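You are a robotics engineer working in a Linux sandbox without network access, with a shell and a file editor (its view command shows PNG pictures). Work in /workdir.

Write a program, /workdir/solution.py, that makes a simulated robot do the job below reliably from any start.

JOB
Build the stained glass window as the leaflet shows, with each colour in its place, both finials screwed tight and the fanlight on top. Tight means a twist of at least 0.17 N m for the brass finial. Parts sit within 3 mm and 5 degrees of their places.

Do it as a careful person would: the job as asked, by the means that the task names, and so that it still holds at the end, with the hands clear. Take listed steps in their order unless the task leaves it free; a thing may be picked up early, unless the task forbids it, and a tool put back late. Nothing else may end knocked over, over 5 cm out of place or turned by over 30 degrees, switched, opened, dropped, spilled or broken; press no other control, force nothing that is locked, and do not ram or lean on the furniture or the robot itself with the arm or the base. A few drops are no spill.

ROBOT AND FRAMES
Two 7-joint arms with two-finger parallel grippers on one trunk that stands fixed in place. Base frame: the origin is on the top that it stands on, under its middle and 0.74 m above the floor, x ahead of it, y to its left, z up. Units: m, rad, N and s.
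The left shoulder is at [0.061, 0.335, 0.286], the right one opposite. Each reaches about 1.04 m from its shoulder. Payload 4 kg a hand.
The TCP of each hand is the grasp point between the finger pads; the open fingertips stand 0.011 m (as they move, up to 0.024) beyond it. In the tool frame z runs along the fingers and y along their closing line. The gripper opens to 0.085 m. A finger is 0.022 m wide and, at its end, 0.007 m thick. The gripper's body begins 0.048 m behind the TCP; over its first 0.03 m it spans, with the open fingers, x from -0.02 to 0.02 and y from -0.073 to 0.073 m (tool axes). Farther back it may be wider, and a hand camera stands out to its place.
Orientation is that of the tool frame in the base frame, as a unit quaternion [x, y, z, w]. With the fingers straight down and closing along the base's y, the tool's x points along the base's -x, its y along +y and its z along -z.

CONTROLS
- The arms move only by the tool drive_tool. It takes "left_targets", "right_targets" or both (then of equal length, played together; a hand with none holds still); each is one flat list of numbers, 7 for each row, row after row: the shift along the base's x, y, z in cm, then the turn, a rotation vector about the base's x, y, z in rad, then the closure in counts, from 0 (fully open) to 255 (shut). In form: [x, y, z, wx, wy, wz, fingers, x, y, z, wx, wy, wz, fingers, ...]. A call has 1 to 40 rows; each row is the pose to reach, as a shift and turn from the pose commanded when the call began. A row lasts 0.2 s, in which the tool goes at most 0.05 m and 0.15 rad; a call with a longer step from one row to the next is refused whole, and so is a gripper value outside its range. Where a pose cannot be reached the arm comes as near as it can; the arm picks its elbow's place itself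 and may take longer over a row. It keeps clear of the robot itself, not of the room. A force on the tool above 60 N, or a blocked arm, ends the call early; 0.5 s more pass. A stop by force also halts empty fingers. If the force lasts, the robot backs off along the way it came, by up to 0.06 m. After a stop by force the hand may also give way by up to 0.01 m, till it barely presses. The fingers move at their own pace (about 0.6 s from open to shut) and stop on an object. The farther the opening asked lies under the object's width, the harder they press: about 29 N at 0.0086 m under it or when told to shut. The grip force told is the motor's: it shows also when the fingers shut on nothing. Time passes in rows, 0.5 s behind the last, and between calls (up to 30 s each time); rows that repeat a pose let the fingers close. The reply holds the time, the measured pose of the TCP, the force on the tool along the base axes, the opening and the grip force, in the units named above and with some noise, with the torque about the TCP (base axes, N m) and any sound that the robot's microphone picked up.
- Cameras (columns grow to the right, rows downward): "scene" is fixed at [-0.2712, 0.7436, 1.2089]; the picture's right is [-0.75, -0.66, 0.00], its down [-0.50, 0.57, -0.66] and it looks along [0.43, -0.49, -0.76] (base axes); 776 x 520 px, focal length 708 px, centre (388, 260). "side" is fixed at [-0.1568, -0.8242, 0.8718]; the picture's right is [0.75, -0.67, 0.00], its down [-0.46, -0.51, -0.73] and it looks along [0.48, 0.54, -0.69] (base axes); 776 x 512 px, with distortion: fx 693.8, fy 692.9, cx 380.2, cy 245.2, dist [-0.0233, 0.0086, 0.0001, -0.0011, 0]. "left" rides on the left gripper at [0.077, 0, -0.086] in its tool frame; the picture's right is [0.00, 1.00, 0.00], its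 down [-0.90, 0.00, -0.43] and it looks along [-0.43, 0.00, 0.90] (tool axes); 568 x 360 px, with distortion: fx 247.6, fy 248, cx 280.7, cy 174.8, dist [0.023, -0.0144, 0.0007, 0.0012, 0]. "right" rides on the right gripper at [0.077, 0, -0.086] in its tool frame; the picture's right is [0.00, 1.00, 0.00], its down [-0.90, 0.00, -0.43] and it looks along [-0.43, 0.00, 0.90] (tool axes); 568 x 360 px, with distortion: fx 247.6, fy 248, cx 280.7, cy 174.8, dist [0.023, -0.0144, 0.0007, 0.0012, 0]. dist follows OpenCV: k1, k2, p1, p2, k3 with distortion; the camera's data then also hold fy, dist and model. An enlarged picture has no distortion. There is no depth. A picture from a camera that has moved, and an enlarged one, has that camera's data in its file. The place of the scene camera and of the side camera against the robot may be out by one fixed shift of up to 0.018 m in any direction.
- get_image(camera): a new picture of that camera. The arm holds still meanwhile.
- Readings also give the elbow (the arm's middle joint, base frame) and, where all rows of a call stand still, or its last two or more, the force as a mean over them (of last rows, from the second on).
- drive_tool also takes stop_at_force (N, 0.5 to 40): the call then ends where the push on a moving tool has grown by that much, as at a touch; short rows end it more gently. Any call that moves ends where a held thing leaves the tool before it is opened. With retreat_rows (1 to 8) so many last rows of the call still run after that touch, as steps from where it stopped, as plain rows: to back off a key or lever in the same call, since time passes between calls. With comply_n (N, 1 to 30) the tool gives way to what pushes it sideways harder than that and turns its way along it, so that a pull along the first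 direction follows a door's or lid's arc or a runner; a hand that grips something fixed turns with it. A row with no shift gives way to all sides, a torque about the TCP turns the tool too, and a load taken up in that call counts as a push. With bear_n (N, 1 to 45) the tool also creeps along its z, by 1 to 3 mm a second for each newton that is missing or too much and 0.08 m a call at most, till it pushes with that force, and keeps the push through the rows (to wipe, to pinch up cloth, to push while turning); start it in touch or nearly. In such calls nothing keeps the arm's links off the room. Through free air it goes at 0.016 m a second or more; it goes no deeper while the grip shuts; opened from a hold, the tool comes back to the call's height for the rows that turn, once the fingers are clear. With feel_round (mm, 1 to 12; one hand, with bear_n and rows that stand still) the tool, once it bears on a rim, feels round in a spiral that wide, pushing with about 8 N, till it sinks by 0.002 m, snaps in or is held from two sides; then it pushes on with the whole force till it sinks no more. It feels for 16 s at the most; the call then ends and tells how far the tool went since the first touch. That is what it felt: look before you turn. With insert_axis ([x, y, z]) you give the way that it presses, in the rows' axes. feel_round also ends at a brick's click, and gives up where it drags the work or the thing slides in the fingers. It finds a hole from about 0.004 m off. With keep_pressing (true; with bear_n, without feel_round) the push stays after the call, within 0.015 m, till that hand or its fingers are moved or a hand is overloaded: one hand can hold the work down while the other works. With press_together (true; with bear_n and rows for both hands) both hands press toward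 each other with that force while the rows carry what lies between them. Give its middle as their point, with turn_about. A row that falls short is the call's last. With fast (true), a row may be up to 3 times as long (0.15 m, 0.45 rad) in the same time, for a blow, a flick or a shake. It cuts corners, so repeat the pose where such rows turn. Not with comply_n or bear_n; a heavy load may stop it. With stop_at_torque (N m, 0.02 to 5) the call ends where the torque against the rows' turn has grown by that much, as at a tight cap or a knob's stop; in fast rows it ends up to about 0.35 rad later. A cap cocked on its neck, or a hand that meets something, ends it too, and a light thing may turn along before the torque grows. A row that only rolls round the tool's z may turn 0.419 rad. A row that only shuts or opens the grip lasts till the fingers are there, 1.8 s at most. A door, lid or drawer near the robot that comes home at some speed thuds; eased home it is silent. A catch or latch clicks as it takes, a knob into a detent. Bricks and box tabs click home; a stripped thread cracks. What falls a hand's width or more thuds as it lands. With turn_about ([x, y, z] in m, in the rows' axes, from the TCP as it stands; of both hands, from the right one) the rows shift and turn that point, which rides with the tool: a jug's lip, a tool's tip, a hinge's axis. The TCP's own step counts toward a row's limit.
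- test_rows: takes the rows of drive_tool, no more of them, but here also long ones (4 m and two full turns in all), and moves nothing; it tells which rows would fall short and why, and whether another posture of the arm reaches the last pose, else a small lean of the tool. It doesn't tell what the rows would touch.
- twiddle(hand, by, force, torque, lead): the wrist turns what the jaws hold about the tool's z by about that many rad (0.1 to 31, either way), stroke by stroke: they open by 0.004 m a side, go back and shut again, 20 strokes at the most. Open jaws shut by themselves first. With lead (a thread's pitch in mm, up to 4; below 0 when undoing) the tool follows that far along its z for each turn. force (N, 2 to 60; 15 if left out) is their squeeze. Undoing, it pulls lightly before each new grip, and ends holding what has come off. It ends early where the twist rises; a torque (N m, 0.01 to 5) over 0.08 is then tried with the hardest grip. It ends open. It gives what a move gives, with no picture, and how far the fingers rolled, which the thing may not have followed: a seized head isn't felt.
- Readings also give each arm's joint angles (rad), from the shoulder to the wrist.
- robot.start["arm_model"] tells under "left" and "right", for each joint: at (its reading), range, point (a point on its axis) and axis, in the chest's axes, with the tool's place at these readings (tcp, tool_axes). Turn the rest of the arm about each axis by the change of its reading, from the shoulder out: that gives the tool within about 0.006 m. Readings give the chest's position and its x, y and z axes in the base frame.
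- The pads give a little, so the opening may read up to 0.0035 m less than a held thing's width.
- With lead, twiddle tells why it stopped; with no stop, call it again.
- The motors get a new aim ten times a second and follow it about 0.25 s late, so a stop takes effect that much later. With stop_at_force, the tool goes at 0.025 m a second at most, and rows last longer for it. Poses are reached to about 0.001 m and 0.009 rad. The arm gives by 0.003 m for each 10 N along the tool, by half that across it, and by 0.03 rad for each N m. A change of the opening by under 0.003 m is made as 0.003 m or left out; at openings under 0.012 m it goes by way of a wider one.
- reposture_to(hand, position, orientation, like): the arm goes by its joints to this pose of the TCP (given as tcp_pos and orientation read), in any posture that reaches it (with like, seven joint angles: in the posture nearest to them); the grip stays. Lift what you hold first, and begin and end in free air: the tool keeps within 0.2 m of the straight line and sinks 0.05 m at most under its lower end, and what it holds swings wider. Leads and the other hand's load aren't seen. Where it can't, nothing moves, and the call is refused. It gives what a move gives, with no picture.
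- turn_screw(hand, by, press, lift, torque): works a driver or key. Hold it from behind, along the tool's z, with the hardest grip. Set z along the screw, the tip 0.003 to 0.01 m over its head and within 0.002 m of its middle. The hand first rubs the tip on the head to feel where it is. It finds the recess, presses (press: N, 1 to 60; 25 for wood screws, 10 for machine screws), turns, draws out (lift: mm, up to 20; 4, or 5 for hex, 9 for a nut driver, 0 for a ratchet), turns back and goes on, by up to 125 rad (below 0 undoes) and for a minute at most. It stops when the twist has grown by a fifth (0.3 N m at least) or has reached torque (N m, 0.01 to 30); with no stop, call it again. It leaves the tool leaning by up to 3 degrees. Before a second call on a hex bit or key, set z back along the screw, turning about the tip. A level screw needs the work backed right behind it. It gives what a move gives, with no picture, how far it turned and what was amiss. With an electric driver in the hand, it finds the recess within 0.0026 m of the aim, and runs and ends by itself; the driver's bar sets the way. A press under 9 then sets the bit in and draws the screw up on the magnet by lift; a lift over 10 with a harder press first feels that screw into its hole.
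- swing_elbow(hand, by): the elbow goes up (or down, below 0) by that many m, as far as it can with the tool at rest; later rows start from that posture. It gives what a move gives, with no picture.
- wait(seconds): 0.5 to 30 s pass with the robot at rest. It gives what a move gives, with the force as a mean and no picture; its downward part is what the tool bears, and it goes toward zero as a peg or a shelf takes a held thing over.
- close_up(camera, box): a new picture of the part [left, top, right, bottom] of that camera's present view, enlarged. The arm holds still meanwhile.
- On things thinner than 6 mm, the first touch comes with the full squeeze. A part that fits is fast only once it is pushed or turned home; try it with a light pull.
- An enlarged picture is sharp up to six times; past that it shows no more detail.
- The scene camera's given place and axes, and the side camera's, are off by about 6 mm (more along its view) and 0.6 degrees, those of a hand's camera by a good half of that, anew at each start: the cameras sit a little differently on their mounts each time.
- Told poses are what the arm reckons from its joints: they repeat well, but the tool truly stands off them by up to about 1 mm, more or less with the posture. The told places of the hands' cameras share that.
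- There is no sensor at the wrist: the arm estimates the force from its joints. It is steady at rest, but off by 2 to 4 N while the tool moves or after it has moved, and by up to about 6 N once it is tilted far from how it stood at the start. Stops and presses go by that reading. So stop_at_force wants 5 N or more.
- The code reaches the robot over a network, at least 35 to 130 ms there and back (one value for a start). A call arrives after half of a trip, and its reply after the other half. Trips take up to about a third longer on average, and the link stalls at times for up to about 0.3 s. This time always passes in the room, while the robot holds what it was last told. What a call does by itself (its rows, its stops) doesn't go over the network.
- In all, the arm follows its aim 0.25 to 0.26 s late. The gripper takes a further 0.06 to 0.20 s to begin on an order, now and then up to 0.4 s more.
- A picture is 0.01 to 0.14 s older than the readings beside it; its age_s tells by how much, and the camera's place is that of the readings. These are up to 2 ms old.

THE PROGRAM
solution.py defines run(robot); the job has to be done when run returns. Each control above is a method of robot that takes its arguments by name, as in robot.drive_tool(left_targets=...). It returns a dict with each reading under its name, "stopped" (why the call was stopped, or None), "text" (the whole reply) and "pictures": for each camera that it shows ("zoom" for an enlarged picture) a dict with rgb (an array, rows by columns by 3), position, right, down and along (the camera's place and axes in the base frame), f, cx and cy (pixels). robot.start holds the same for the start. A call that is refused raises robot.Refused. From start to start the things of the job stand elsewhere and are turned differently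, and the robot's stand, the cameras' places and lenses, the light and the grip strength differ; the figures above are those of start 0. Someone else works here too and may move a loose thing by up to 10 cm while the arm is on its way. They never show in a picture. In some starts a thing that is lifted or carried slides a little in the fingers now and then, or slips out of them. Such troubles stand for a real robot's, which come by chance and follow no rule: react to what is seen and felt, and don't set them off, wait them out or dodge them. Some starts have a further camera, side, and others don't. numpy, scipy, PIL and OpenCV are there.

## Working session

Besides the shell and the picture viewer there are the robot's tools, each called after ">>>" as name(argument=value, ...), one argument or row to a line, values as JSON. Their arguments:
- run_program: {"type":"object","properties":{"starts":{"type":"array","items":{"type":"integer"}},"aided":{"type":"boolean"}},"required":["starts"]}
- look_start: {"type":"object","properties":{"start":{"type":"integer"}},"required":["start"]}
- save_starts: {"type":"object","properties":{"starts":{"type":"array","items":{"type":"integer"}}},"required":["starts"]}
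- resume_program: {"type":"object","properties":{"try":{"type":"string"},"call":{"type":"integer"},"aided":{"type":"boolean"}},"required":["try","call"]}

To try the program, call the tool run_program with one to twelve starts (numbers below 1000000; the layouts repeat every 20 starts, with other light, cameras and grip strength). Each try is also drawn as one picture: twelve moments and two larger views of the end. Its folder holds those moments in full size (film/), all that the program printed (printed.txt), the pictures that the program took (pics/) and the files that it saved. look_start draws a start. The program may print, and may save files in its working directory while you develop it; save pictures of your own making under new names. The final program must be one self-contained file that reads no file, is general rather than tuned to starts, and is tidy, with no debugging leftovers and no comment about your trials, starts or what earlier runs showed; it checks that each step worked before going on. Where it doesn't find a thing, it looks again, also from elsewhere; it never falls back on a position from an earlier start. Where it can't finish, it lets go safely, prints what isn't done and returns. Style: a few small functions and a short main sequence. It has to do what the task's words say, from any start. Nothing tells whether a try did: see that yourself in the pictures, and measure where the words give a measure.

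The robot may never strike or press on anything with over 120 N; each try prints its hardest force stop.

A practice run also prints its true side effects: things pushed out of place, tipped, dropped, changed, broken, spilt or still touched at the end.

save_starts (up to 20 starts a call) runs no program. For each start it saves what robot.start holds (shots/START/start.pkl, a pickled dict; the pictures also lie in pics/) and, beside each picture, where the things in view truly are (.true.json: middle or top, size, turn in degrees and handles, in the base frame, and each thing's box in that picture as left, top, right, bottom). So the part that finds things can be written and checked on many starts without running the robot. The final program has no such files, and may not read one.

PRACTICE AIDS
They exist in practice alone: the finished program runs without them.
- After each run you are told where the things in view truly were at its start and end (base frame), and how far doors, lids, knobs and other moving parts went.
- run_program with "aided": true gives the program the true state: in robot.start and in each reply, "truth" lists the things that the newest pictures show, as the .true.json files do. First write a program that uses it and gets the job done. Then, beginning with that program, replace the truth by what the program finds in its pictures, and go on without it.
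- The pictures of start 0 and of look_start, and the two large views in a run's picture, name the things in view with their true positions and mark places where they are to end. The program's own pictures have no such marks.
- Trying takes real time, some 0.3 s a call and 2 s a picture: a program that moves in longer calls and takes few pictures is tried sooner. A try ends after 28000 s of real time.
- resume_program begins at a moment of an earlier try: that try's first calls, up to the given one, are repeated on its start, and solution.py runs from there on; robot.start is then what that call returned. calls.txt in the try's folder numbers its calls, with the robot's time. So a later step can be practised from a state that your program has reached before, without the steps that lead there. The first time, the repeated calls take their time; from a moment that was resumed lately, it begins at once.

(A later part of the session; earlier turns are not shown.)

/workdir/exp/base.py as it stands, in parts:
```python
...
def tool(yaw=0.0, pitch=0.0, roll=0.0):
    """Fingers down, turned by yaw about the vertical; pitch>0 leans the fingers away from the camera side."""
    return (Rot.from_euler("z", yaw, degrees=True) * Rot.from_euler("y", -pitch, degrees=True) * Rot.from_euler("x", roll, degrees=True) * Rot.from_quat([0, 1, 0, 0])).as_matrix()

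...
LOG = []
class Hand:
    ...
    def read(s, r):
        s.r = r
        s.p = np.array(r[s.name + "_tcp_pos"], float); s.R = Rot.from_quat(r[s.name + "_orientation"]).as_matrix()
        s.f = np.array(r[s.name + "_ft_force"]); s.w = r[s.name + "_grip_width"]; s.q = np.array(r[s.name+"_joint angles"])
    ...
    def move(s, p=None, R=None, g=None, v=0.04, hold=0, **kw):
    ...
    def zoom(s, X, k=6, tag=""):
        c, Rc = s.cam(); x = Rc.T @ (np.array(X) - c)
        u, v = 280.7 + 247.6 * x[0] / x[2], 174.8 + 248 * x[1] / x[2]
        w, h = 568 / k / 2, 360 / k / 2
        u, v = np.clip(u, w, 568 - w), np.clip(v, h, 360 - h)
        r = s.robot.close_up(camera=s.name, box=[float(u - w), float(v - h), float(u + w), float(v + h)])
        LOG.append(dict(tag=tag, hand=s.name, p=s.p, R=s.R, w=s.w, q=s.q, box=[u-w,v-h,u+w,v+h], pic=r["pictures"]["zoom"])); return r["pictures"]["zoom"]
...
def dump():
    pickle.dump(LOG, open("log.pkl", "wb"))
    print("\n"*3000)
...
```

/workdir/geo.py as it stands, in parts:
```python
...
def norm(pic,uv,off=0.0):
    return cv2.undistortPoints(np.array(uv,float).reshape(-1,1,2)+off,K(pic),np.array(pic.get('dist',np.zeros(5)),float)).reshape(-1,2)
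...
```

View /workdir/tmp/a.png

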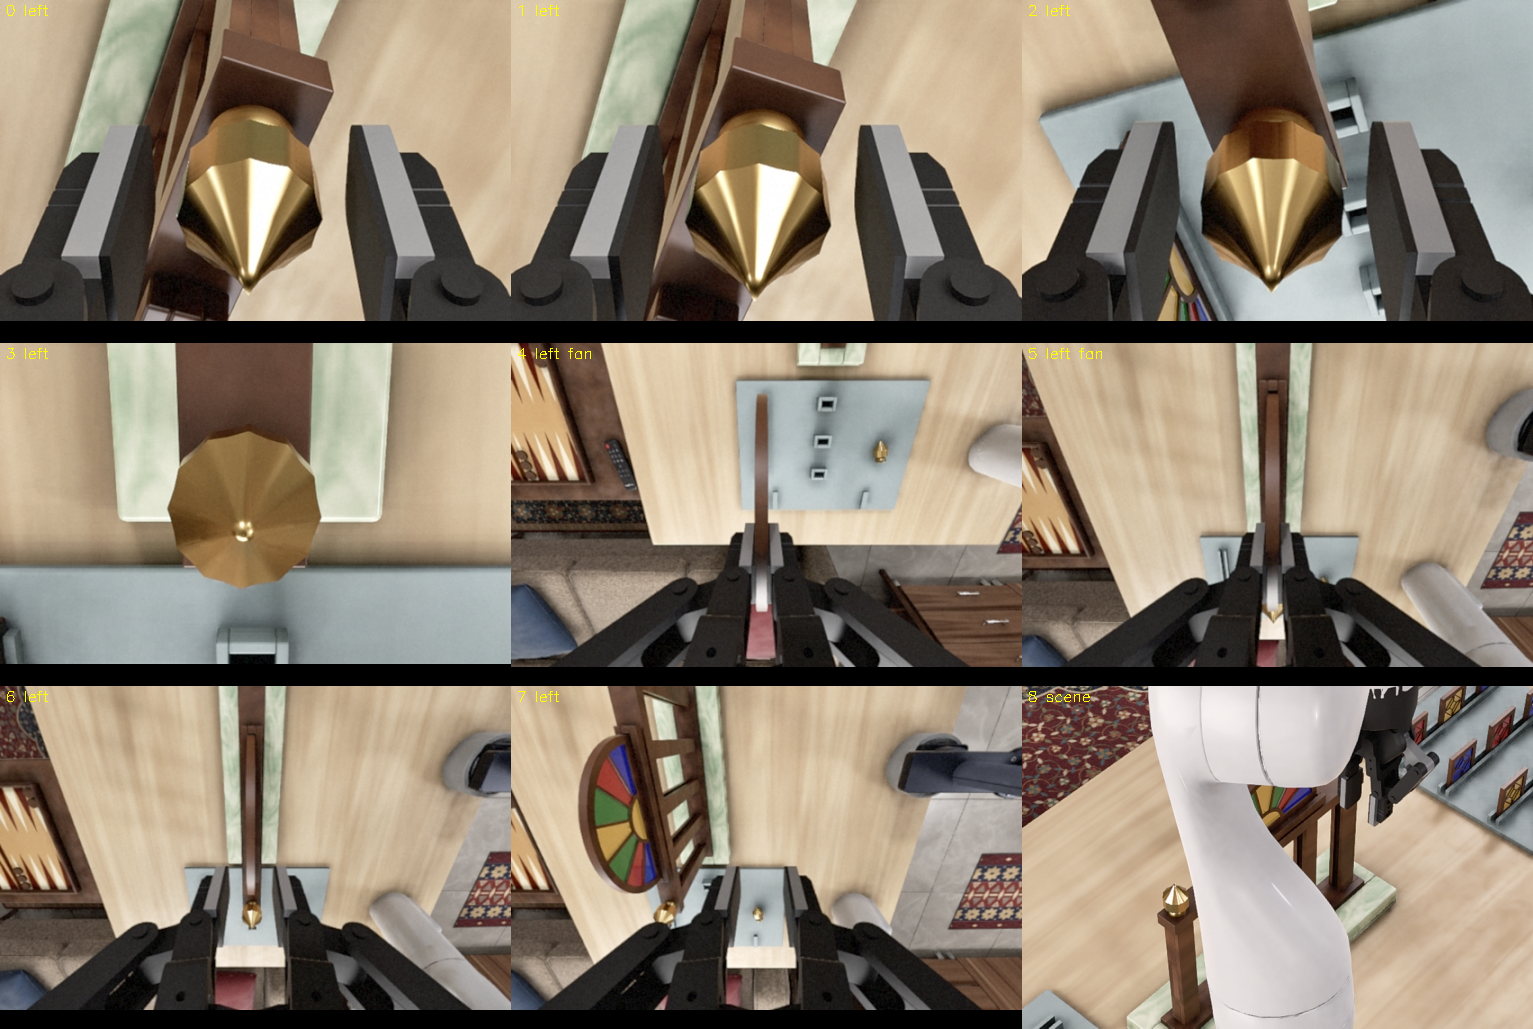

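```bash
cd /workdir
cat > exp/e8.py <<'EOF'
def both(robot, L, Rr, dl, dr, gl, gr, v=0.04, tag="", **kw):
    n = int(max(np.linalg.norm(dl), np.linalg.norm(dr)) / v) + 1
    rows = lambda d, g: [float(x) for i in range(1, n + 1) for x in [*(np.array(d) * 100 * i / n), 0, 0, 0, g]]
    r = robot.drive_tool(left_targets=rows(dl, gl), right_targets=rows(dr, gr), **kw); L.read(r); Rr.read(r)
    out = []
    for H, key in ((L, "bar"), (Rr, "pane")):
        c = [t for t in r["truth"] if key in t["name"]]
        if c:
            t = min(c, key=lambda t: np.linalg.norm(np.array(t["centre"]) - H.p)); out.append((np.round((np.array(t["centre"]) - H.p) * 1e3).tolist(), t["yaw"], t["tilt"], H.w))
    print(tag, r["time"], out, r["stopped"] or "", [l for l in r["text"].split("\n") if l.startswith("heard")] or "")
    return r
def run(robot):
    L, Rr = Hand(robot, "left"), Hand(robot, "right")
    T = []
    def snap(H, tag):
        r = robot.get_image(camera=H.name); LOG.append(dict(tag=tag, hand=H.name, p=H.p, R=H.R, w=H.w, q=H.q, pic=r["pictures"][H.name], truth=r["truth"])); return r["truth"]
    for H in (L, Rr): H.move([H.p[0], H.p[1], 0.40])
    Rr.move([0.45, -0.52, 0.40], tool(90)); snap(Rr, "survey")
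    L.move([0.45, 0.25, 0.36], tool(90)); snap(L, "survey")
    L.move([0.29, 0.30, 0.36]); snap(L, "survey")
    L.move([0.27, 0.08, 0.36]); snap(L, "survey")
    L.move([0.46, -0.10, 0.36]); snap(L, "survey")
    for yaw, y in ((90, -0.05), (180, 0.02), (270, 0.09)):
        L.move([0.37, y, 0.32], tool(yaw - 1)); snap(L, "cal")
    L.move([0.40, 0.2, 0.36], tool(180)); L.move([0.40, 0.35, 0.36], tool(90))
    Rr.move([0.27, -0.52, 0.36]); snap(Rr, "survey"); Rr.zoom([0.55, -0.36, 0.1], 2, "leaflet")
    Rr.move([0.27, -0.25, 0.36]); snap(Rr, "survey")
    for yaw, y in ((90, -0.05), (180, 0.02), (270, 0.09)):
        Rr.move([0.37, y, 0.32], tool(yaw - 1)); snap(Rr, "cal")
    Rr.move([0.35, -0.2, 0.36], tool(180)); Rr.move([0.35, -0.42, 0.36], tool(90))
    dump()
    tr0 = robot.get_image(camera="scene")["truth"]
    bars = sorted([t["centre"] for t in tr0 if "bar" in t["name"]], key=lambda c: c[1])
    panes = sorted([t["centre"] for t in tr0 if "pane" in t["name"] and 0.3 < t["centre"][0] < 0.44], key=lambda c: c[1])
    if not bars or not panes: return
    for k in range(9):
        tr0 = robot.get_image(camera="scene")["truth"] if k else tr0
        ok = lambda cs: [c for c in cs if any(np.linalg.norm(np.array(c) - t["centre"]) < 0.004 for t in tr0)]
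        bars, panes = ok(bars), ok(panes)
        if not bars or not panes: break
        b, p = np.array(bars[k % len(bars)]) + [0, 0, 0.066], np.array(panes[k % len(panes)]) + [0, 0, 0.035]
        both(robot, L, Rr, b + [0, 0, 0.08] - L.p, p + [0, 0, 0.05] - Rr.p, 130, 180, tag="hover")
        both(robot, L, Rr, b - L.p, p - Rr.p, 130, 180, tag="down")
        both(robot, L, Rr, [0, 0, 0], [0, 0, 0], 255, 255, tag="GRIP")
        for tag, dl, dr in (("lift", [0, 0, 0.03], [0, 0, 0.03]), ("up", [0, 0, 0.2], [0, 0, 0.2]), ("out", [0, -0.2, 0], [0, 0.25, 0]), ("back", [0, 0.2, 0], [0, -0.25, 0])):
            r = both(robot, L, Rr, dl, dr, 255, 255, tag=tag)
        both(robot, L, Rr, b + [0, 0, 0.04] - L.p, p + [0, 0, 0.03] - Rr.p, 255, 255, tag="over")
        both(robot, L, Rr, (b - L.p) * [0.6, 0.6, 0], (p - Rr.p) * [0.6, 0.6, 0], 255, 255, tag="trim")
        both(robot, L, Rr, [0, 0, b[2] - L.p[2]], [0, 0, p[2] - Rr.p[2]], 255, 255, v=0.008, tag="in", stop_at_force=8)
        both(robot, L, Rr, [0, 0, 0], [0, 0, 0], 130, 180, tag="open")
        both(robot, L, Rr, [0, 0, 0.08], [0, 0, 0.06], 130, 180, tag="away")
    print("\n" * 3000)
EOF
cat exp/base.py exp/e8.py > solution.py
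```

```text
(no output)
```

>>> run_program(
  starts=[0,1,2,3,4,5,6,7,8,9],
  aided=true,
)

```text
start 0: the program ran to its end; ended at 181 s after 125 calls; force stops 0; side effects: none; picture: runs/011_start0/film.png
truly, at the start (base frame, m): orosi window frame middle [0.391, 0.028, 0.103], turned -90.0 degrees; grooved bar middle [0.39, 0.37, 0.102], turned -90.0 degrees; grooved bar middle [0.39, 0.31, 0.102], turned -90.0 degrees; grooved bar middle [0.39, 0.25, 0.102], turned -90.0 degrees; red pane middle [0.405, -0.42, 0.033], turned -90.0 degrees; blue pane middle [0.405, -0.5, 0.033], turned -90.0 degrees; blue pane middle [0.48, -0.5, 0.033], turned -90.0 degrees; red pane middle [0.48, -0.34, 0.033], turned -90.0 degrees; yellow pane middle [0.33, -0.34, 0.033], turned -90.0 degrees; green pane middle [0.255, -0.42, 0.033], turned -90.0 degrees; green pane middle [0.33, -0.42, 0.033], turned -90.0 degrees; yellow pane middle [0.48, -0.42, 0.033], turned -90.0 degrees; blue pane middle [0.405, -0.34, 0.033], turned -90.0 degrees; red pane middle [0.255, -0.34, 0.033], turned -90.0 degrees; red pane middle [0.33, -0.5, 0.033], turned -90.0 degrees; blue pane middle [0.254, -0.5, 0.033], turned -90.0 degrees
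truly, at the end (base frame, m): orosi window frame middle [0.391, 0.028, 0.103], turned -90.0 degrees; grooved bar middle [0.39, 0.365, 0.102], turned -90.0 degrees; grooved bar middle [0.388, 0.192, 0.099], turned 180.0 degrees; grooved bar middle [0.39, 0.255, 0.102], turned -90.0 degrees; red pane middle [0.405, -0.419, 0.033], turned -90.0 degrees; blue pane middle [0.402, -0.503, 0.033], turned -90.0 degrees; blue pane middle [0.481, -0.5, 0.033], turned -90.0 degrees; red pane middle [0.48, -0.34, 0.033], turned -90.0 degrees; yellow pane middle [0.33, -0.339, 0.033], turned -90.0 degrees; green pane middle [0.255, -0.42, 0.033], turned -90.0 degrees; green pane middle [0.33, -0.419, 0.033], turned -90.0 degrees; yellow pane middle [0.481, -0.42, 0.033], turned -90.0 degrees; blue pane middle [0.404, -0.34, 0.033], turned -90.0 degrees; red pane middle [0.255, -0.34, 0.033], turned -90.0 degrees; red pane middle [0.33, -0.5, 0.033], turned -90.0 degrees; blue pane middle [0.255, -0.5, 0.033], turned -90.0 degrees

start 1: the program ran to its end; ended at 235 s after 150 calls; force stops 0; side effects: none; picture: runs/011_start1/film.png
truly, at the start (base frame, m): orosi window frame middle [0.38, -0.03, 0.103], turned -90.0 degrees; grooved bar middle [0.39, 0.32, 0.102], turned -90.0 degrees; grooved bar middle [0.39, 0.26, 0.102], turned -90.0 degrees; grooved bar middle [0.39, 0.2, 0.102], turned -90.0 degrees; red pane middle [0.405, -0.47, 0.033], turned -90.0 degrees; blue pane middle [0.405, -0.55, 0.033], turned -90.0 degrees; blue pane middle [0.48, -0.55, 0.033], turned -90.0 degrees; red pane middle [0.48, -0.39, 0.033], turned -90.0 degrees; yellow pane middle [0.33, -0.39, 0.033], turned -90.0 degrees; green pane middle [0.255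, -0.47, 0.033], turned -90.0 degrees; green pane middle [0.33, -0.47, 0.033], turned -90.0 degrees; yellow pane middle [0.48, -0.47, 0.033], turned -90.0 degrees; blue pane middle [0.405, -0.39, 0.033], turned -90.0 degrees; red pane middle [0.255, -0.39, 0.033], turned -90.0 degrees; red pane middle [0.33, -0.55, 0.033], turned -90.0 degrees; blue pane middle [0.255, -0.55, 0.033], turned -90.0 degrees
truly, at the end (base frame, m): orosi window frame middle [0.38, -0.03, 0.103], turned -90.0 degrees; grooved bar middle [0.39, 0.32, 0.102], turned -90.0 degrees; grooved bar middle [0.389, 0.255, 0.102], turned -90.0 degrees; grooved bar middle [0.39, 0.195, 0.102], turned -90.0 degrees; red pane middle [0.405, -0.469, 0.033], turned -90.0 degrees; blue pane middle [0.405, -0.551, 0.033], turned -90.0 degrees; blue pane middle [0.48, -0.55, 0.033], turned -90.0 degrees; red pane middle [0.48, -0.39, 0.033], turned -90.0 degrees; yellow pane middle [0.33, -0.39, 0.033], turned -90.0 degrees; green pane middle [0.255, -0.47, 0.033], turned -90.0 degrees; green pane middle [0.33, -0.47, 0.033], turned -90.0 degrees; yellow pane middle [0.48, -0.47, 0.033], turned -90.0 degrees; blue pane middle [0.405, -0.39, 0.033], turned -90.0 degrees; red pane middle [0.255, -0.39, 0.033], turned -90.0 degrees; red pane middle [0.33, -0.552, 0.033], turned -90.0 degrees; blue pane middle [0.255, -0.55, 0.033], turned -90.0 degrees

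start 2: the program ran to its end; ended at 162 s after 112 calls; force stops 0; side effects: none; picture: runs/011_start2/film.png
truly, at the start (base frame, m): orosi window frame middle [0.393, 0.028, 0.103], turned -93.0 degrees; grooved bar middle [0.39, 0.37, 0.102], turned -90.0 degrees; grooved bar middle [0.39, 0.31, 0.102], turned -90.0 degrees; grooved bar middle [0.39, 0.25, 0.102], turned -90.0 degrees; red pane middle [0.405, -0.42, 0.033], turned -90.0 degrees; blue pane middle [0.405, -0.5, 0.033], turned -90.0 degrees; blue pane middle [0.48, -0.5, 0.033], turned -90.0 degrees; red pane middle [0.48, -0.34, 0.033], turned -90.0 degrees; yellow pane middle [0.33, -0.34, 0.033], turned -90.0 degrees; green pane middle [0.255, -0.42, 0.033], turned -90.0 degrees; green pane middle [0.33, -0.42, 0.033], turned -90.0 degrees; yellow pane middle [0.48, -0.42, 0.033], turned -90.0 degrees; blue pane middle [0.405, -0.34, 0.033], turned -90.0 degrees; red pane middle [0.255, -0.34, 0.033], turned -90.0 degrees; red pane middle [0.33, -0.5, 0.033], turned -90.0 degrees; blue pane middle [0.255, -0.5, 0.033], turned -90.0 degrees
truly, at the end (base frame, m): orosi window frame middle [0.393, 0.028, 0.103], turned -93.0 degrees; grooved bar middle [0.39, 0.37, 0.102], turned -90.0 degrees; grooved bar middle [0.39, 0.31, 0.102], turned -90.0 degrees; grooved bar middle [0.39, 0.25, 0.102], turned -90.0 degrees; red pane middle [0.399, -0.419, 0.033], turned -90.0 degrees; blue pane middle [0.399, -0.499, 0.033], turned -90.0 degrees; blue pane middle [0.474, -0.499, 0.033], turned -90.0 degrees; red pane middle [0.474, -0.34, 0.033], turned -90.0 degrees; yellow pane middle [0.325, -0.335, 0.033], turned -90.0 degrees; green pane middle [0.252, -0.418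, 0.033], turned -90.0 degrees; green pane middle [0.325, -0.419, 0.033], turned -90.0 degrees; yellow pane middle [0.474, -0.419, 0.033], turned -90.0 degrees; blue pane middle [0.399, -0.339, 0.033], turned -90.0 degrees; red pane middle [0.25, -0.338, 0.033], turned -90.0 degrees; red pane middle [0.324, -0.499, 0.033], turned -90.0 degrees; blue pane middle [0.249, -0.498, 0.033], turned -90.0 degrees

start 3: the program ran to its end; ended at 86 s after 60 calls; force stops 0; side effects: none; picture: runs/011_start3/film.png
truly, at the start (base frame, m): orosi window frame middle [0.38, 0.02, 0.103], turned -90.0 degrees; grooved bar middle [0.39, 0.37, 0.102], turned -90.0 degrees; grooved bar middle [0.39, 0.31, 0.102], turned -90.0 degrees; grooved bar middle [0.39, 0.25, 0.102], turned -90.0 degrees; red pane middle [0.405, -0.42, 0.033], turned -90.0 degrees; blue pane middle [0.405, -0.5, 0.033], turned -90.0 degrees; blue pane middle [0.48, -0.5, 0.033], turned -90.0 degrees; red pane middle [0.48, -0.34, 0.033], turned -90.0 degrees; yellow pane middle [0.33, -0.34, 0.033], turned -90.0 degrees; green pane middle [0.255, -0.42, 0.033], turned -90.0 degrees; green pane middle [0.33, -0.42, 0.033], turned -90.0 degrees; yellow pane middle [0.48, -0.42, 0.033], turned -90.0 degrees; blue pane middle [0.405, -0.34, 0.033], turned -90.0 degrees; red pane middle [0.255, -0.34, 0.033], turned -90.0 degrees; red pane middle [0.33, -0.5, 0.033], turned -90.0 degrees; blue pane middle [0.254, -0.5, 0.033], turned -90.0 degrees
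truly, at the end (base frame, m): orosi window frame middle [0.38, 0.02, 0.103], turned -90.0 degrees; grooved bar middle [0.39, 0.375, 0.102], turned -90.0 degrees; grooved bar middle [0.395, 0.316, 0.087], turned -91.0 degrees; grooved bar middle [0.39, 0.245, 0.102], turned -90.0 degrees; red pane middle [0.405, -0.42, 0.033], turned -90.0 degrees; blue pane middle [0.404, -0.5, 0.033], turned -90.0 degrees; blue pane middle [0.48, -0.5, 0.033], turned -90.0 degrees; red pane middle [0.48, -0.34, 0.033], turned -90.0 degrees; yellow pane middle [0.33, -0.34, 0.033], turned -90.0 degrees; green pane middle [0.255, -0.42, 0.033], turned -90.0 degrees; green pane middle [0.33, -0.42, 0.033], turned -90.0 degrees; yellow pane middle [0.48, -0.42, 0.033], turned -90.0 degrees; blue pane middle [0.405, -0.34, 0.033], turned -90.0 degrees; red pane middle [0.255, -0.34, 0.033], turned -90.0 degrees; red pane middle [0.33, -0.501, 0.033], turned -90.0 degrees; blue pane middle [0.255, -0.5, 0.033], turned -90.0 degrees

start 4: the program ran to its end; ended at 227 s after 150 calls; force stops 0; side effects: none; picture: runs/011_start4/film.png
truly, at the start (base frame, m): orosi window frame middle [0.391, 0.025, 0.103], turned -89.0 degrees; grooved bar middle [0.39, 0.37, 0.102], turned -90.0 degrees; grooved bar middle [0.39, 0.31, 0.102], turned -90.0 degrees; grooved bar middle [0.39, 0.25, 0.102], turned -90.0 degrees; red pane middle [0.405, -0.42, 0.033], turned -90.0 degrees; blue pane middle [0.405, -0.5, 0.033], turned -90.0 degrees; blue pane middle [0.48, -0.5, 0.033], turned -90.0 degrees; red pane middle [0.48, -0.34, 0.033], turned -90.0 degrees; yellow pane middle [0.33, -0.34, 0.033], turned -90.0 degrees; green pane middle [0.255, -0.42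, 0.033], turned -90.0 degrees; green pane middle [0.33, -0.42, 0.033], turned -90.0 degrees; yellow pane middle [0.48, -0.42, 0.033], turned -90.0 degrees; blue pane middle [0.405, -0.34, 0.033], turned -90.0 degrees; red pane middle [0.255, -0.34, 0.033], turned -90.0 degrees; red pane middle [0.33, -0.5, 0.033], turned -90.0 degrees; blue pane middle [0.254, -0.5, 0.033], turned -90.0 degrees
truly, at the end (base frame, m): orosi window frame middle [0.391, 0.025, 0.103], turned -89.0 degrees; grooved bar middle [0.39, 0.365, 0.102], turned -90.0 degrees; grooved bar middle [0.389, 0.315, 0.102], turned -90.0 degrees; grooved bar middle [0.389, 0.255, 0.102], turned -90.0 degrees; red pane middle [0.405, -0.42, 0.033], turned -90.0 degrees; blue pane middle [0.404, -0.498, 0.033], turned -90.0 degrees; blue pane middle [0.48, -0.5, 0.033], turned -90.0 degrees; red pane middle [0.48, -0.34, 0.033], turned -90.0 degrees; yellow pane middle [0.33, -0.34, 0.033], turned -90.0 degrees; green pane middle [0.255, -0.42, 0.033], turned -90.0 degrees; green pane middle [0.329, -0.42, 0.033], turned -90.0 degrees; yellow pane middle [0.48, -0.42, 0.033], turned -90.0 degrees; blue pane middle [0.405, -0.341, 0.033], turned -90.0 degrees; red pane middle [0.255, -0.34, 0.033], turned -90.0 degrees; red pane middle [0.33, -0.5, 0.033], turned -90.0 degrees; blue pane middle [0.254, -0.5, 0.033], turned -90.0 degrees

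start 5: the program ran to its end; ended at 166 s after 125 calls; force stops 0; side effects: none; picture: runs/011_start5/film.png
truly, at the start (base frame, m): orosi window frame middle [0.38, 0.02, 0.103], turned -90.0 degrees; grooved bar middle [0.39, 0.37, 0.102], turned -90.0 degrees; grooved bar middle [0.39, 0.31, 0.102], turned -90.0 degrees; grooved bar middle [0.39, 0.25, 0.102], turned -90.0 degrees; red pane middle [0.405, -0.42, 0.033], turned -90.0 degrees; blue pane middle [0.405, -0.5, 0.033], turned -90.0 degrees; blue pane middle [0.48, -0.5, 0.033], turned -90.0 degrees; red pane middle [0.48, -0.34, 0.033], turned -90.0 degrees; yellow pane middle [0.33, -0.34, 0.033], turned -90.0 degrees; green pane middle [0.255, -0.42, 0.033], turned -90.0 degrees; green pane middle [0.33, -0.42, 0.033], turned -90.0 degrees; yellow pane middle [0.48, -0.42, 0.033], turned -90.0 degrees; blue pane middle [0.405, -0.34, 0.033], turned -90.0 degrees; red pane middle [0.255, -0.34, 0.033], turned -90.0 degrees; red pane middle [0.33, -0.5, 0.033], turned -90.0 degrees; blue pane middle [0.254, -0.5, 0.033], turned -90.0 degrees
truly, at the end (base frame, m): orosi window frame middle [0.382, 0.031, 0.103], turned -89.0 degrees; grooved bar middle [0.39, 0.37, 0.102], turned -90.0 degrees; grooved bar middle [0.39, 0.31, 0.102], turned -90.0 degrees; grooved bar middle [0.39, 0.25, 0.102], turned -90.0 degrees; red pane middle [0.392, -0.419, 0.033], turned -89.0 degrees; blue pane middle [0.393, -0.499, 0.033], turned -89.0 degrees; blue pane middle [0.468, -0.497, 0.033], turned -89.0 degrees; red pane middle [0.468, -0.337, 0.033], turned -89.0 degrees; yellow pane middle [0.315, -0.34, 0.033], turned -89.0 degrees; green pane middle [0.242, -0.422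, 0.033], turned -89.0 degrees; green pane middle [0.317, -0.42, 0.033], turned -89.0 degrees; yellow pane middle [0.467, -0.417, 0.033], turned -89.0 degrees; blue pane middle [0.39, -0.339, 0.033], turned -89.0 degrees; red pane middle [0.24, -0.342, 0.033], turned -89.0 degrees; red pane middle [0.318, -0.5, 0.033], turned -89.0 degrees; blue pane middle [0.243, -0.502, 0.033], turned -89.0 degrees

start 6: the program ran to its end; ended at 214 s after 150 calls; force stops 0; side effects: none; picture: runs/011_start6/film.png
truly, at the start (base frame, m): orosi window frame middle [0.38, 0.02, 0.103], turned -90.0 degrees; grooved bar middle [0.39, 0.37, 0.102], turned -90.0 degrees; grooved bar middle [0.39, 0.31, 0.102], turned -90.0 degrees; grooved bar middle [0.39, 0.25, 0.102], turned -90.0 degrees; red pane middle [0.405, -0.42, 0.033], turned -90.0 degrees; blue pane middle [0.405, -0.5, 0.033], turned -90.0 degrees; blue pane middle [0.48, -0.5, 0.033], turned -90.0 degrees; red pane middle [0.48, -0.34, 0.033], turned -90.0 degrees; yellow pane middle [0.33, -0.34, 0.033], turned -90.0 degrees; green pane middle [0.255, -0.42, 0.033], turned -90.0 degrees; green pane middle [0.33, -0.42, 0.033], turned -90.0 degrees; yellow pane middle [0.48, -0.42, 0.033], turned -90.0 degrees; blue pane middle [0.405, -0.34, 0.033], turned -90.0 degrees; red pane middle [0.255, -0.34, 0.033], turned -90.0 degrees; red pane middle [0.33, -0.5, 0.033], turned -90.0 degrees; blue pane middle [0.255, -0.5, 0.033], turned -90.0 degrees
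truly, at the end (base frame, m): orosi window frame middle [0.381, 0.024, 0.103], turned -90.0 degrees; grooved bar middle [0.39, 0.37, 0.102], turned -90.0 degrees; grooved bar middle [0.39, 0.305, 0.102], turned -90.0 degrees; grooved bar middle [0.39, 0.25, 0.102], turned -90.0 degrees; red pane middle [0.405, -0.42, 0.033], turned -91.0 degrees; blue pane middle [0.404, -0.499, 0.033], turned -91.0 degrees; blue pane middle [0.479, -0.5, 0.033], turned -91.0 degrees; red pane middle [0.481, -0.341, 0.033], turned -91.0 degrees; yellow pane middle [0.304, -0.339, 0.016], turned -89.0 degrees; green pane middle [0.254, -0.417, 0.033], turned -91.0 degrees; green pane middle [0.33, -0.419, 0.033], turned -91.0 degrees; yellow pane middle [0.48, -0.421, 0.033], turned -91.0 degrees; blue pane middle [0.406, -0.338, 0.033], turned -91.0 degrees; red pane middle [0.256, -0.335, 0.033], turned -91.0 degrees; red pane middle [0.328, -0.498, 0.033], turned -91.0 degrees; blue pane middle [0.253, -0.497, 0.033], turned -91.0 degrees

start 7: the program ran to its end; ended at 223 s after 150 calls; force stops 0; side effects: none; picture: runs/011_start7/film.png
truly, at the start (base frame, m): orosi window frame middle [0.28, 0.02, 0.103], turned -90.0 degrees; grooved bar middle [0.29, 0.37, 0.102], turned -90.0 degrees; grooved bar middle [0.29, 0.31, 0.102], turned -90.0 degrees; grooved bar middle [0.29, 0.25, 0.102], turned -90.0 degrees; red pane middle [0.316, -0.423, 0.033], turned -90.0 degrees; blue pane middle [0.317, -0.503, 0.033], turned -90.0 degrees; blue pane middle [0.392, -0.502, 0.033], turned -90.0 degrees; red pane middle [0.391, -0.342, 0.033], turned -90.0 degrees; yellow pane middle [0.241, -0.343, 0.033], turned -90.0 degrees; green pane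 middle [0.166, -0.424, 0.033], turned -90.0 degrees; green pane middle [0.241, -0.423, 0.033], turned -90.0 degrees; yellow pane middle [0.391, -0.422, 0.033], turned -90.0 degrees; blue pane middle [0.316, -0.343, 0.033], turned -90.0 degrees; red pane middle [0.165, -0.344, 0.033], turned -90.0 degrees; red pane middle [0.242, -0.503, 0.033], turned -90.0 degrees; blue pane middle [0.167, -0.504, 0.033], turned -90.0 degrees
truly, at the end (base frame, m): orosi window frame middle [0.28, 0.02, 0.103], turned -90.0 degrees; grooved bar middle [0.291, 0.37, 0.102], turned -90.0 degrees; grooved bar middle [0.291, 0.309, 0.102], turned -90.0 degrees; grooved bar middle [0.291, 0.249, 0.102], turned -90.0 degrees; red pane middle [0.314, -0.423, 0.033], turned -90.0 degrees; blue pane middle [0.314, -0.504, 0.033], turned -90.0 degrees; blue pane middle [0.389, -0.504, 0.033], turned -90.0 degrees; red pane middle [0.389, -0.343, 0.033], turned -90.0 degrees; yellow pane middle [0.239, -0.343, 0.033], turned -90.0 degrees; green pane middle [0.164, -0.423, 0.033], turned -90.0 degrees; green pane middle [0.239, -0.423, 0.033], turned -90.0 degrees; yellow pane middle [0.389, -0.422, 0.033], turned -90.0 degrees; blue pane middle [0.314, -0.342, 0.033], turned -90.0 degrees; red pane middle [0.164, -0.343, 0.033], turned -90.0 degrees; red pane middle [0.24, -0.503, 0.033], turned -90.0 degrees; blue pane middle [0.164, -0.503, 0.033], turned -90.0 degrees

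start 8: the program ran to its end; ended at 231 s after 150 calls; force stops 0; side effects: none; picture: runs/011_start8/film.png
truly, at the start (base frame, m): orosi window frame middle [0.391, 0.026, 0.103], turned -91.0 degrees; grooved bar middle [0.39, 0.37, 0.102], turned -90.0 degrees; grooved bar middle [0.39, 0.31, 0.102], turned -90.0 degrees; grooved bar middle [0.39, 0.25, 0.102], turned -90.0 degrees; red pane middle [0.405, -0.42, 0.033], turned -90.0 degrees; blue pane middle [0.405, -0.5, 0.033], turned -90.0 degrees; blue pane middle [0.48, -0.5, 0.033], turned -90.0 degrees; red pane middle [0.48, -0.34, 0.033], turned -90.0 degrees; yellow pane middle [0.33, -0.34, 0.033], turned -90.0 degrees; green pane middle [0.255, -0.42, 0.033], turned -90.0 degrees; green pane middle [0.33, -0.42, 0.033], turned -90.0 degrees; yellow pane middle [0.48, -0.42, 0.033], turned -90.0 degrees; blue pane middle [0.405, -0.34, 0.033], turned -90.0 degrees; red pane middle [0.255, -0.34, 0.033], turned -90.0 degrees; red pane middle [0.33, -0.5, 0.033], turned -90.0 degrees; blue pane middle [0.254, -0.5, 0.033], turned -90.0 degrees
truly, at the end (base frame, m): orosi window frame middle [0.391, 0.026, 0.103], turned -91.0 degrees; grooved bar middle [0.391, 0.37, 0.102], turned -90.0 degrees; grooved bar middle [0.391, 0.31, 0.102], turned -90.0 degrees; grooved bar middle [0.391, 0.25, 0.102], turned -90.0 degrees; red pane middle [0.404, -0.419, 0.033], turned -90.0 degrees; blue pane middle [0.405, -0.499, 0.033], turned -90.0 degrees; blue pane middle [0.48, -0.5, 0.033], turned -90.0 degrees; red pane middle [0.48, -0.34, 0.033], turned -90.0 degrees; yellow pane middle [0.33, -0.34, 0.033], turned -90.0 degrees; green pane middle [0.255, -0.42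, 0.033], turned -90.0 degrees; green pane middle [0.33, -0.422, 0.033], turned -90.0 degrees; yellow pane middle [0.48, -0.42, 0.033], turned -90.0 degrees; blue pane middle [0.405, -0.34, 0.033], turned -90.0 degrees; red pane middle [0.255, -0.34, 0.033], turned -90.0 degrees; red pane middle [0.329, -0.5, 0.033], turned -90.0 degrees; blue pane middle [0.255, -0.5, 0.033], turned -90.0 degrees

start 9: the program ran to its end; ended at 108 s after 73 calls; force stops 0; side effects: none; picture: runs/011_start9/film.png
truly, at the start (base frame, m): orosi window frame middle [0.38, 0.02, 0.103], turned -90.0 degrees; grooved bar middle [0.39, 0.37, 0.102], turned -90.0 degrees; grooved bar middle [0.39, 0.31, 0.102], turned -90.0 degrees; grooved bar middle [0.39, 0.25, 0.102], turned -90.0 degrees; red pane middle [0.405, -0.42, 0.033], turned -90.0 degrees; blue pane middle [0.405, -0.5, 0.033], turned -90.0 degrees; blue pane middle [0.48, -0.5, 0.033], turned -90.0 degrees; red pane middle [0.48, -0.34, 0.033], turned -90.0 degrees; yellow pane middle [0.33, -0.34, 0.033], turned -90.0 degrees; green pane middle [0.255, -0.42, 0.033], turned -90.0 degrees; green pane middle [0.33, -0.42, 0.033], turned -90.0 degrees; yellow pane middle [0.48, -0.42, 0.033], turned -90.0 degrees; blue pane middle [0.405, -0.34, 0.033], turned -90.0 degrees; red pane middle [0.255, -0.34, 0.033], turned -90.0 degrees; red pane middle [0.33, -0.5, 0.033], turned -90.0 degrees; blue pane middle [0.254, -0.5, 0.033], turned -90.0 degrees
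truly, at the end (base frame, m): orosi window frame middle [0.382, -0.019, 0.103], turned -91.0 degrees; grooved bar middle [0.388, 0.416, 0.102], turned -91.0 degrees; grooved bar middle [0.391, 0.354, 0.087], turned -86.0 degrees; grooved bar middle [0.386, 0.296, 0.102], turned -91.0 degrees; red pane middle [0.401, -0.418, 0.033], turned -90.0 degrees; blue pane middle [0.405, -0.5, 0.033], turned -90.0 degrees; blue pane middle [0.48, -0.5, 0.033], turned -90.0 degrees; red pane middle [0.48, -0.34, 0.033], turned -90.0 degrees; yellow pane middle [0.33, -0.34, 0.033], turned -90.0 degrees; green pane middle [0.254, -0.42, 0.033], turned -90.0 degrees; green pane middle [0.33, -0.42, 0.033], turned -90.0 degrees; yellow pane middle [0.48, -0.42, 0.033], turned -90.0 degrees; blue pane middle [0.405, -0.34, 0.033], turned -90.0 degrees; red pane middle [0.254, -0.34, 0.033], turned -90.0 degrees; red pane middle [0.33, -0.501, 0.033], turned -90.0 degrees; blue pane middle [0.254, -0.5, 0.033], turned -90.0 degrees
```

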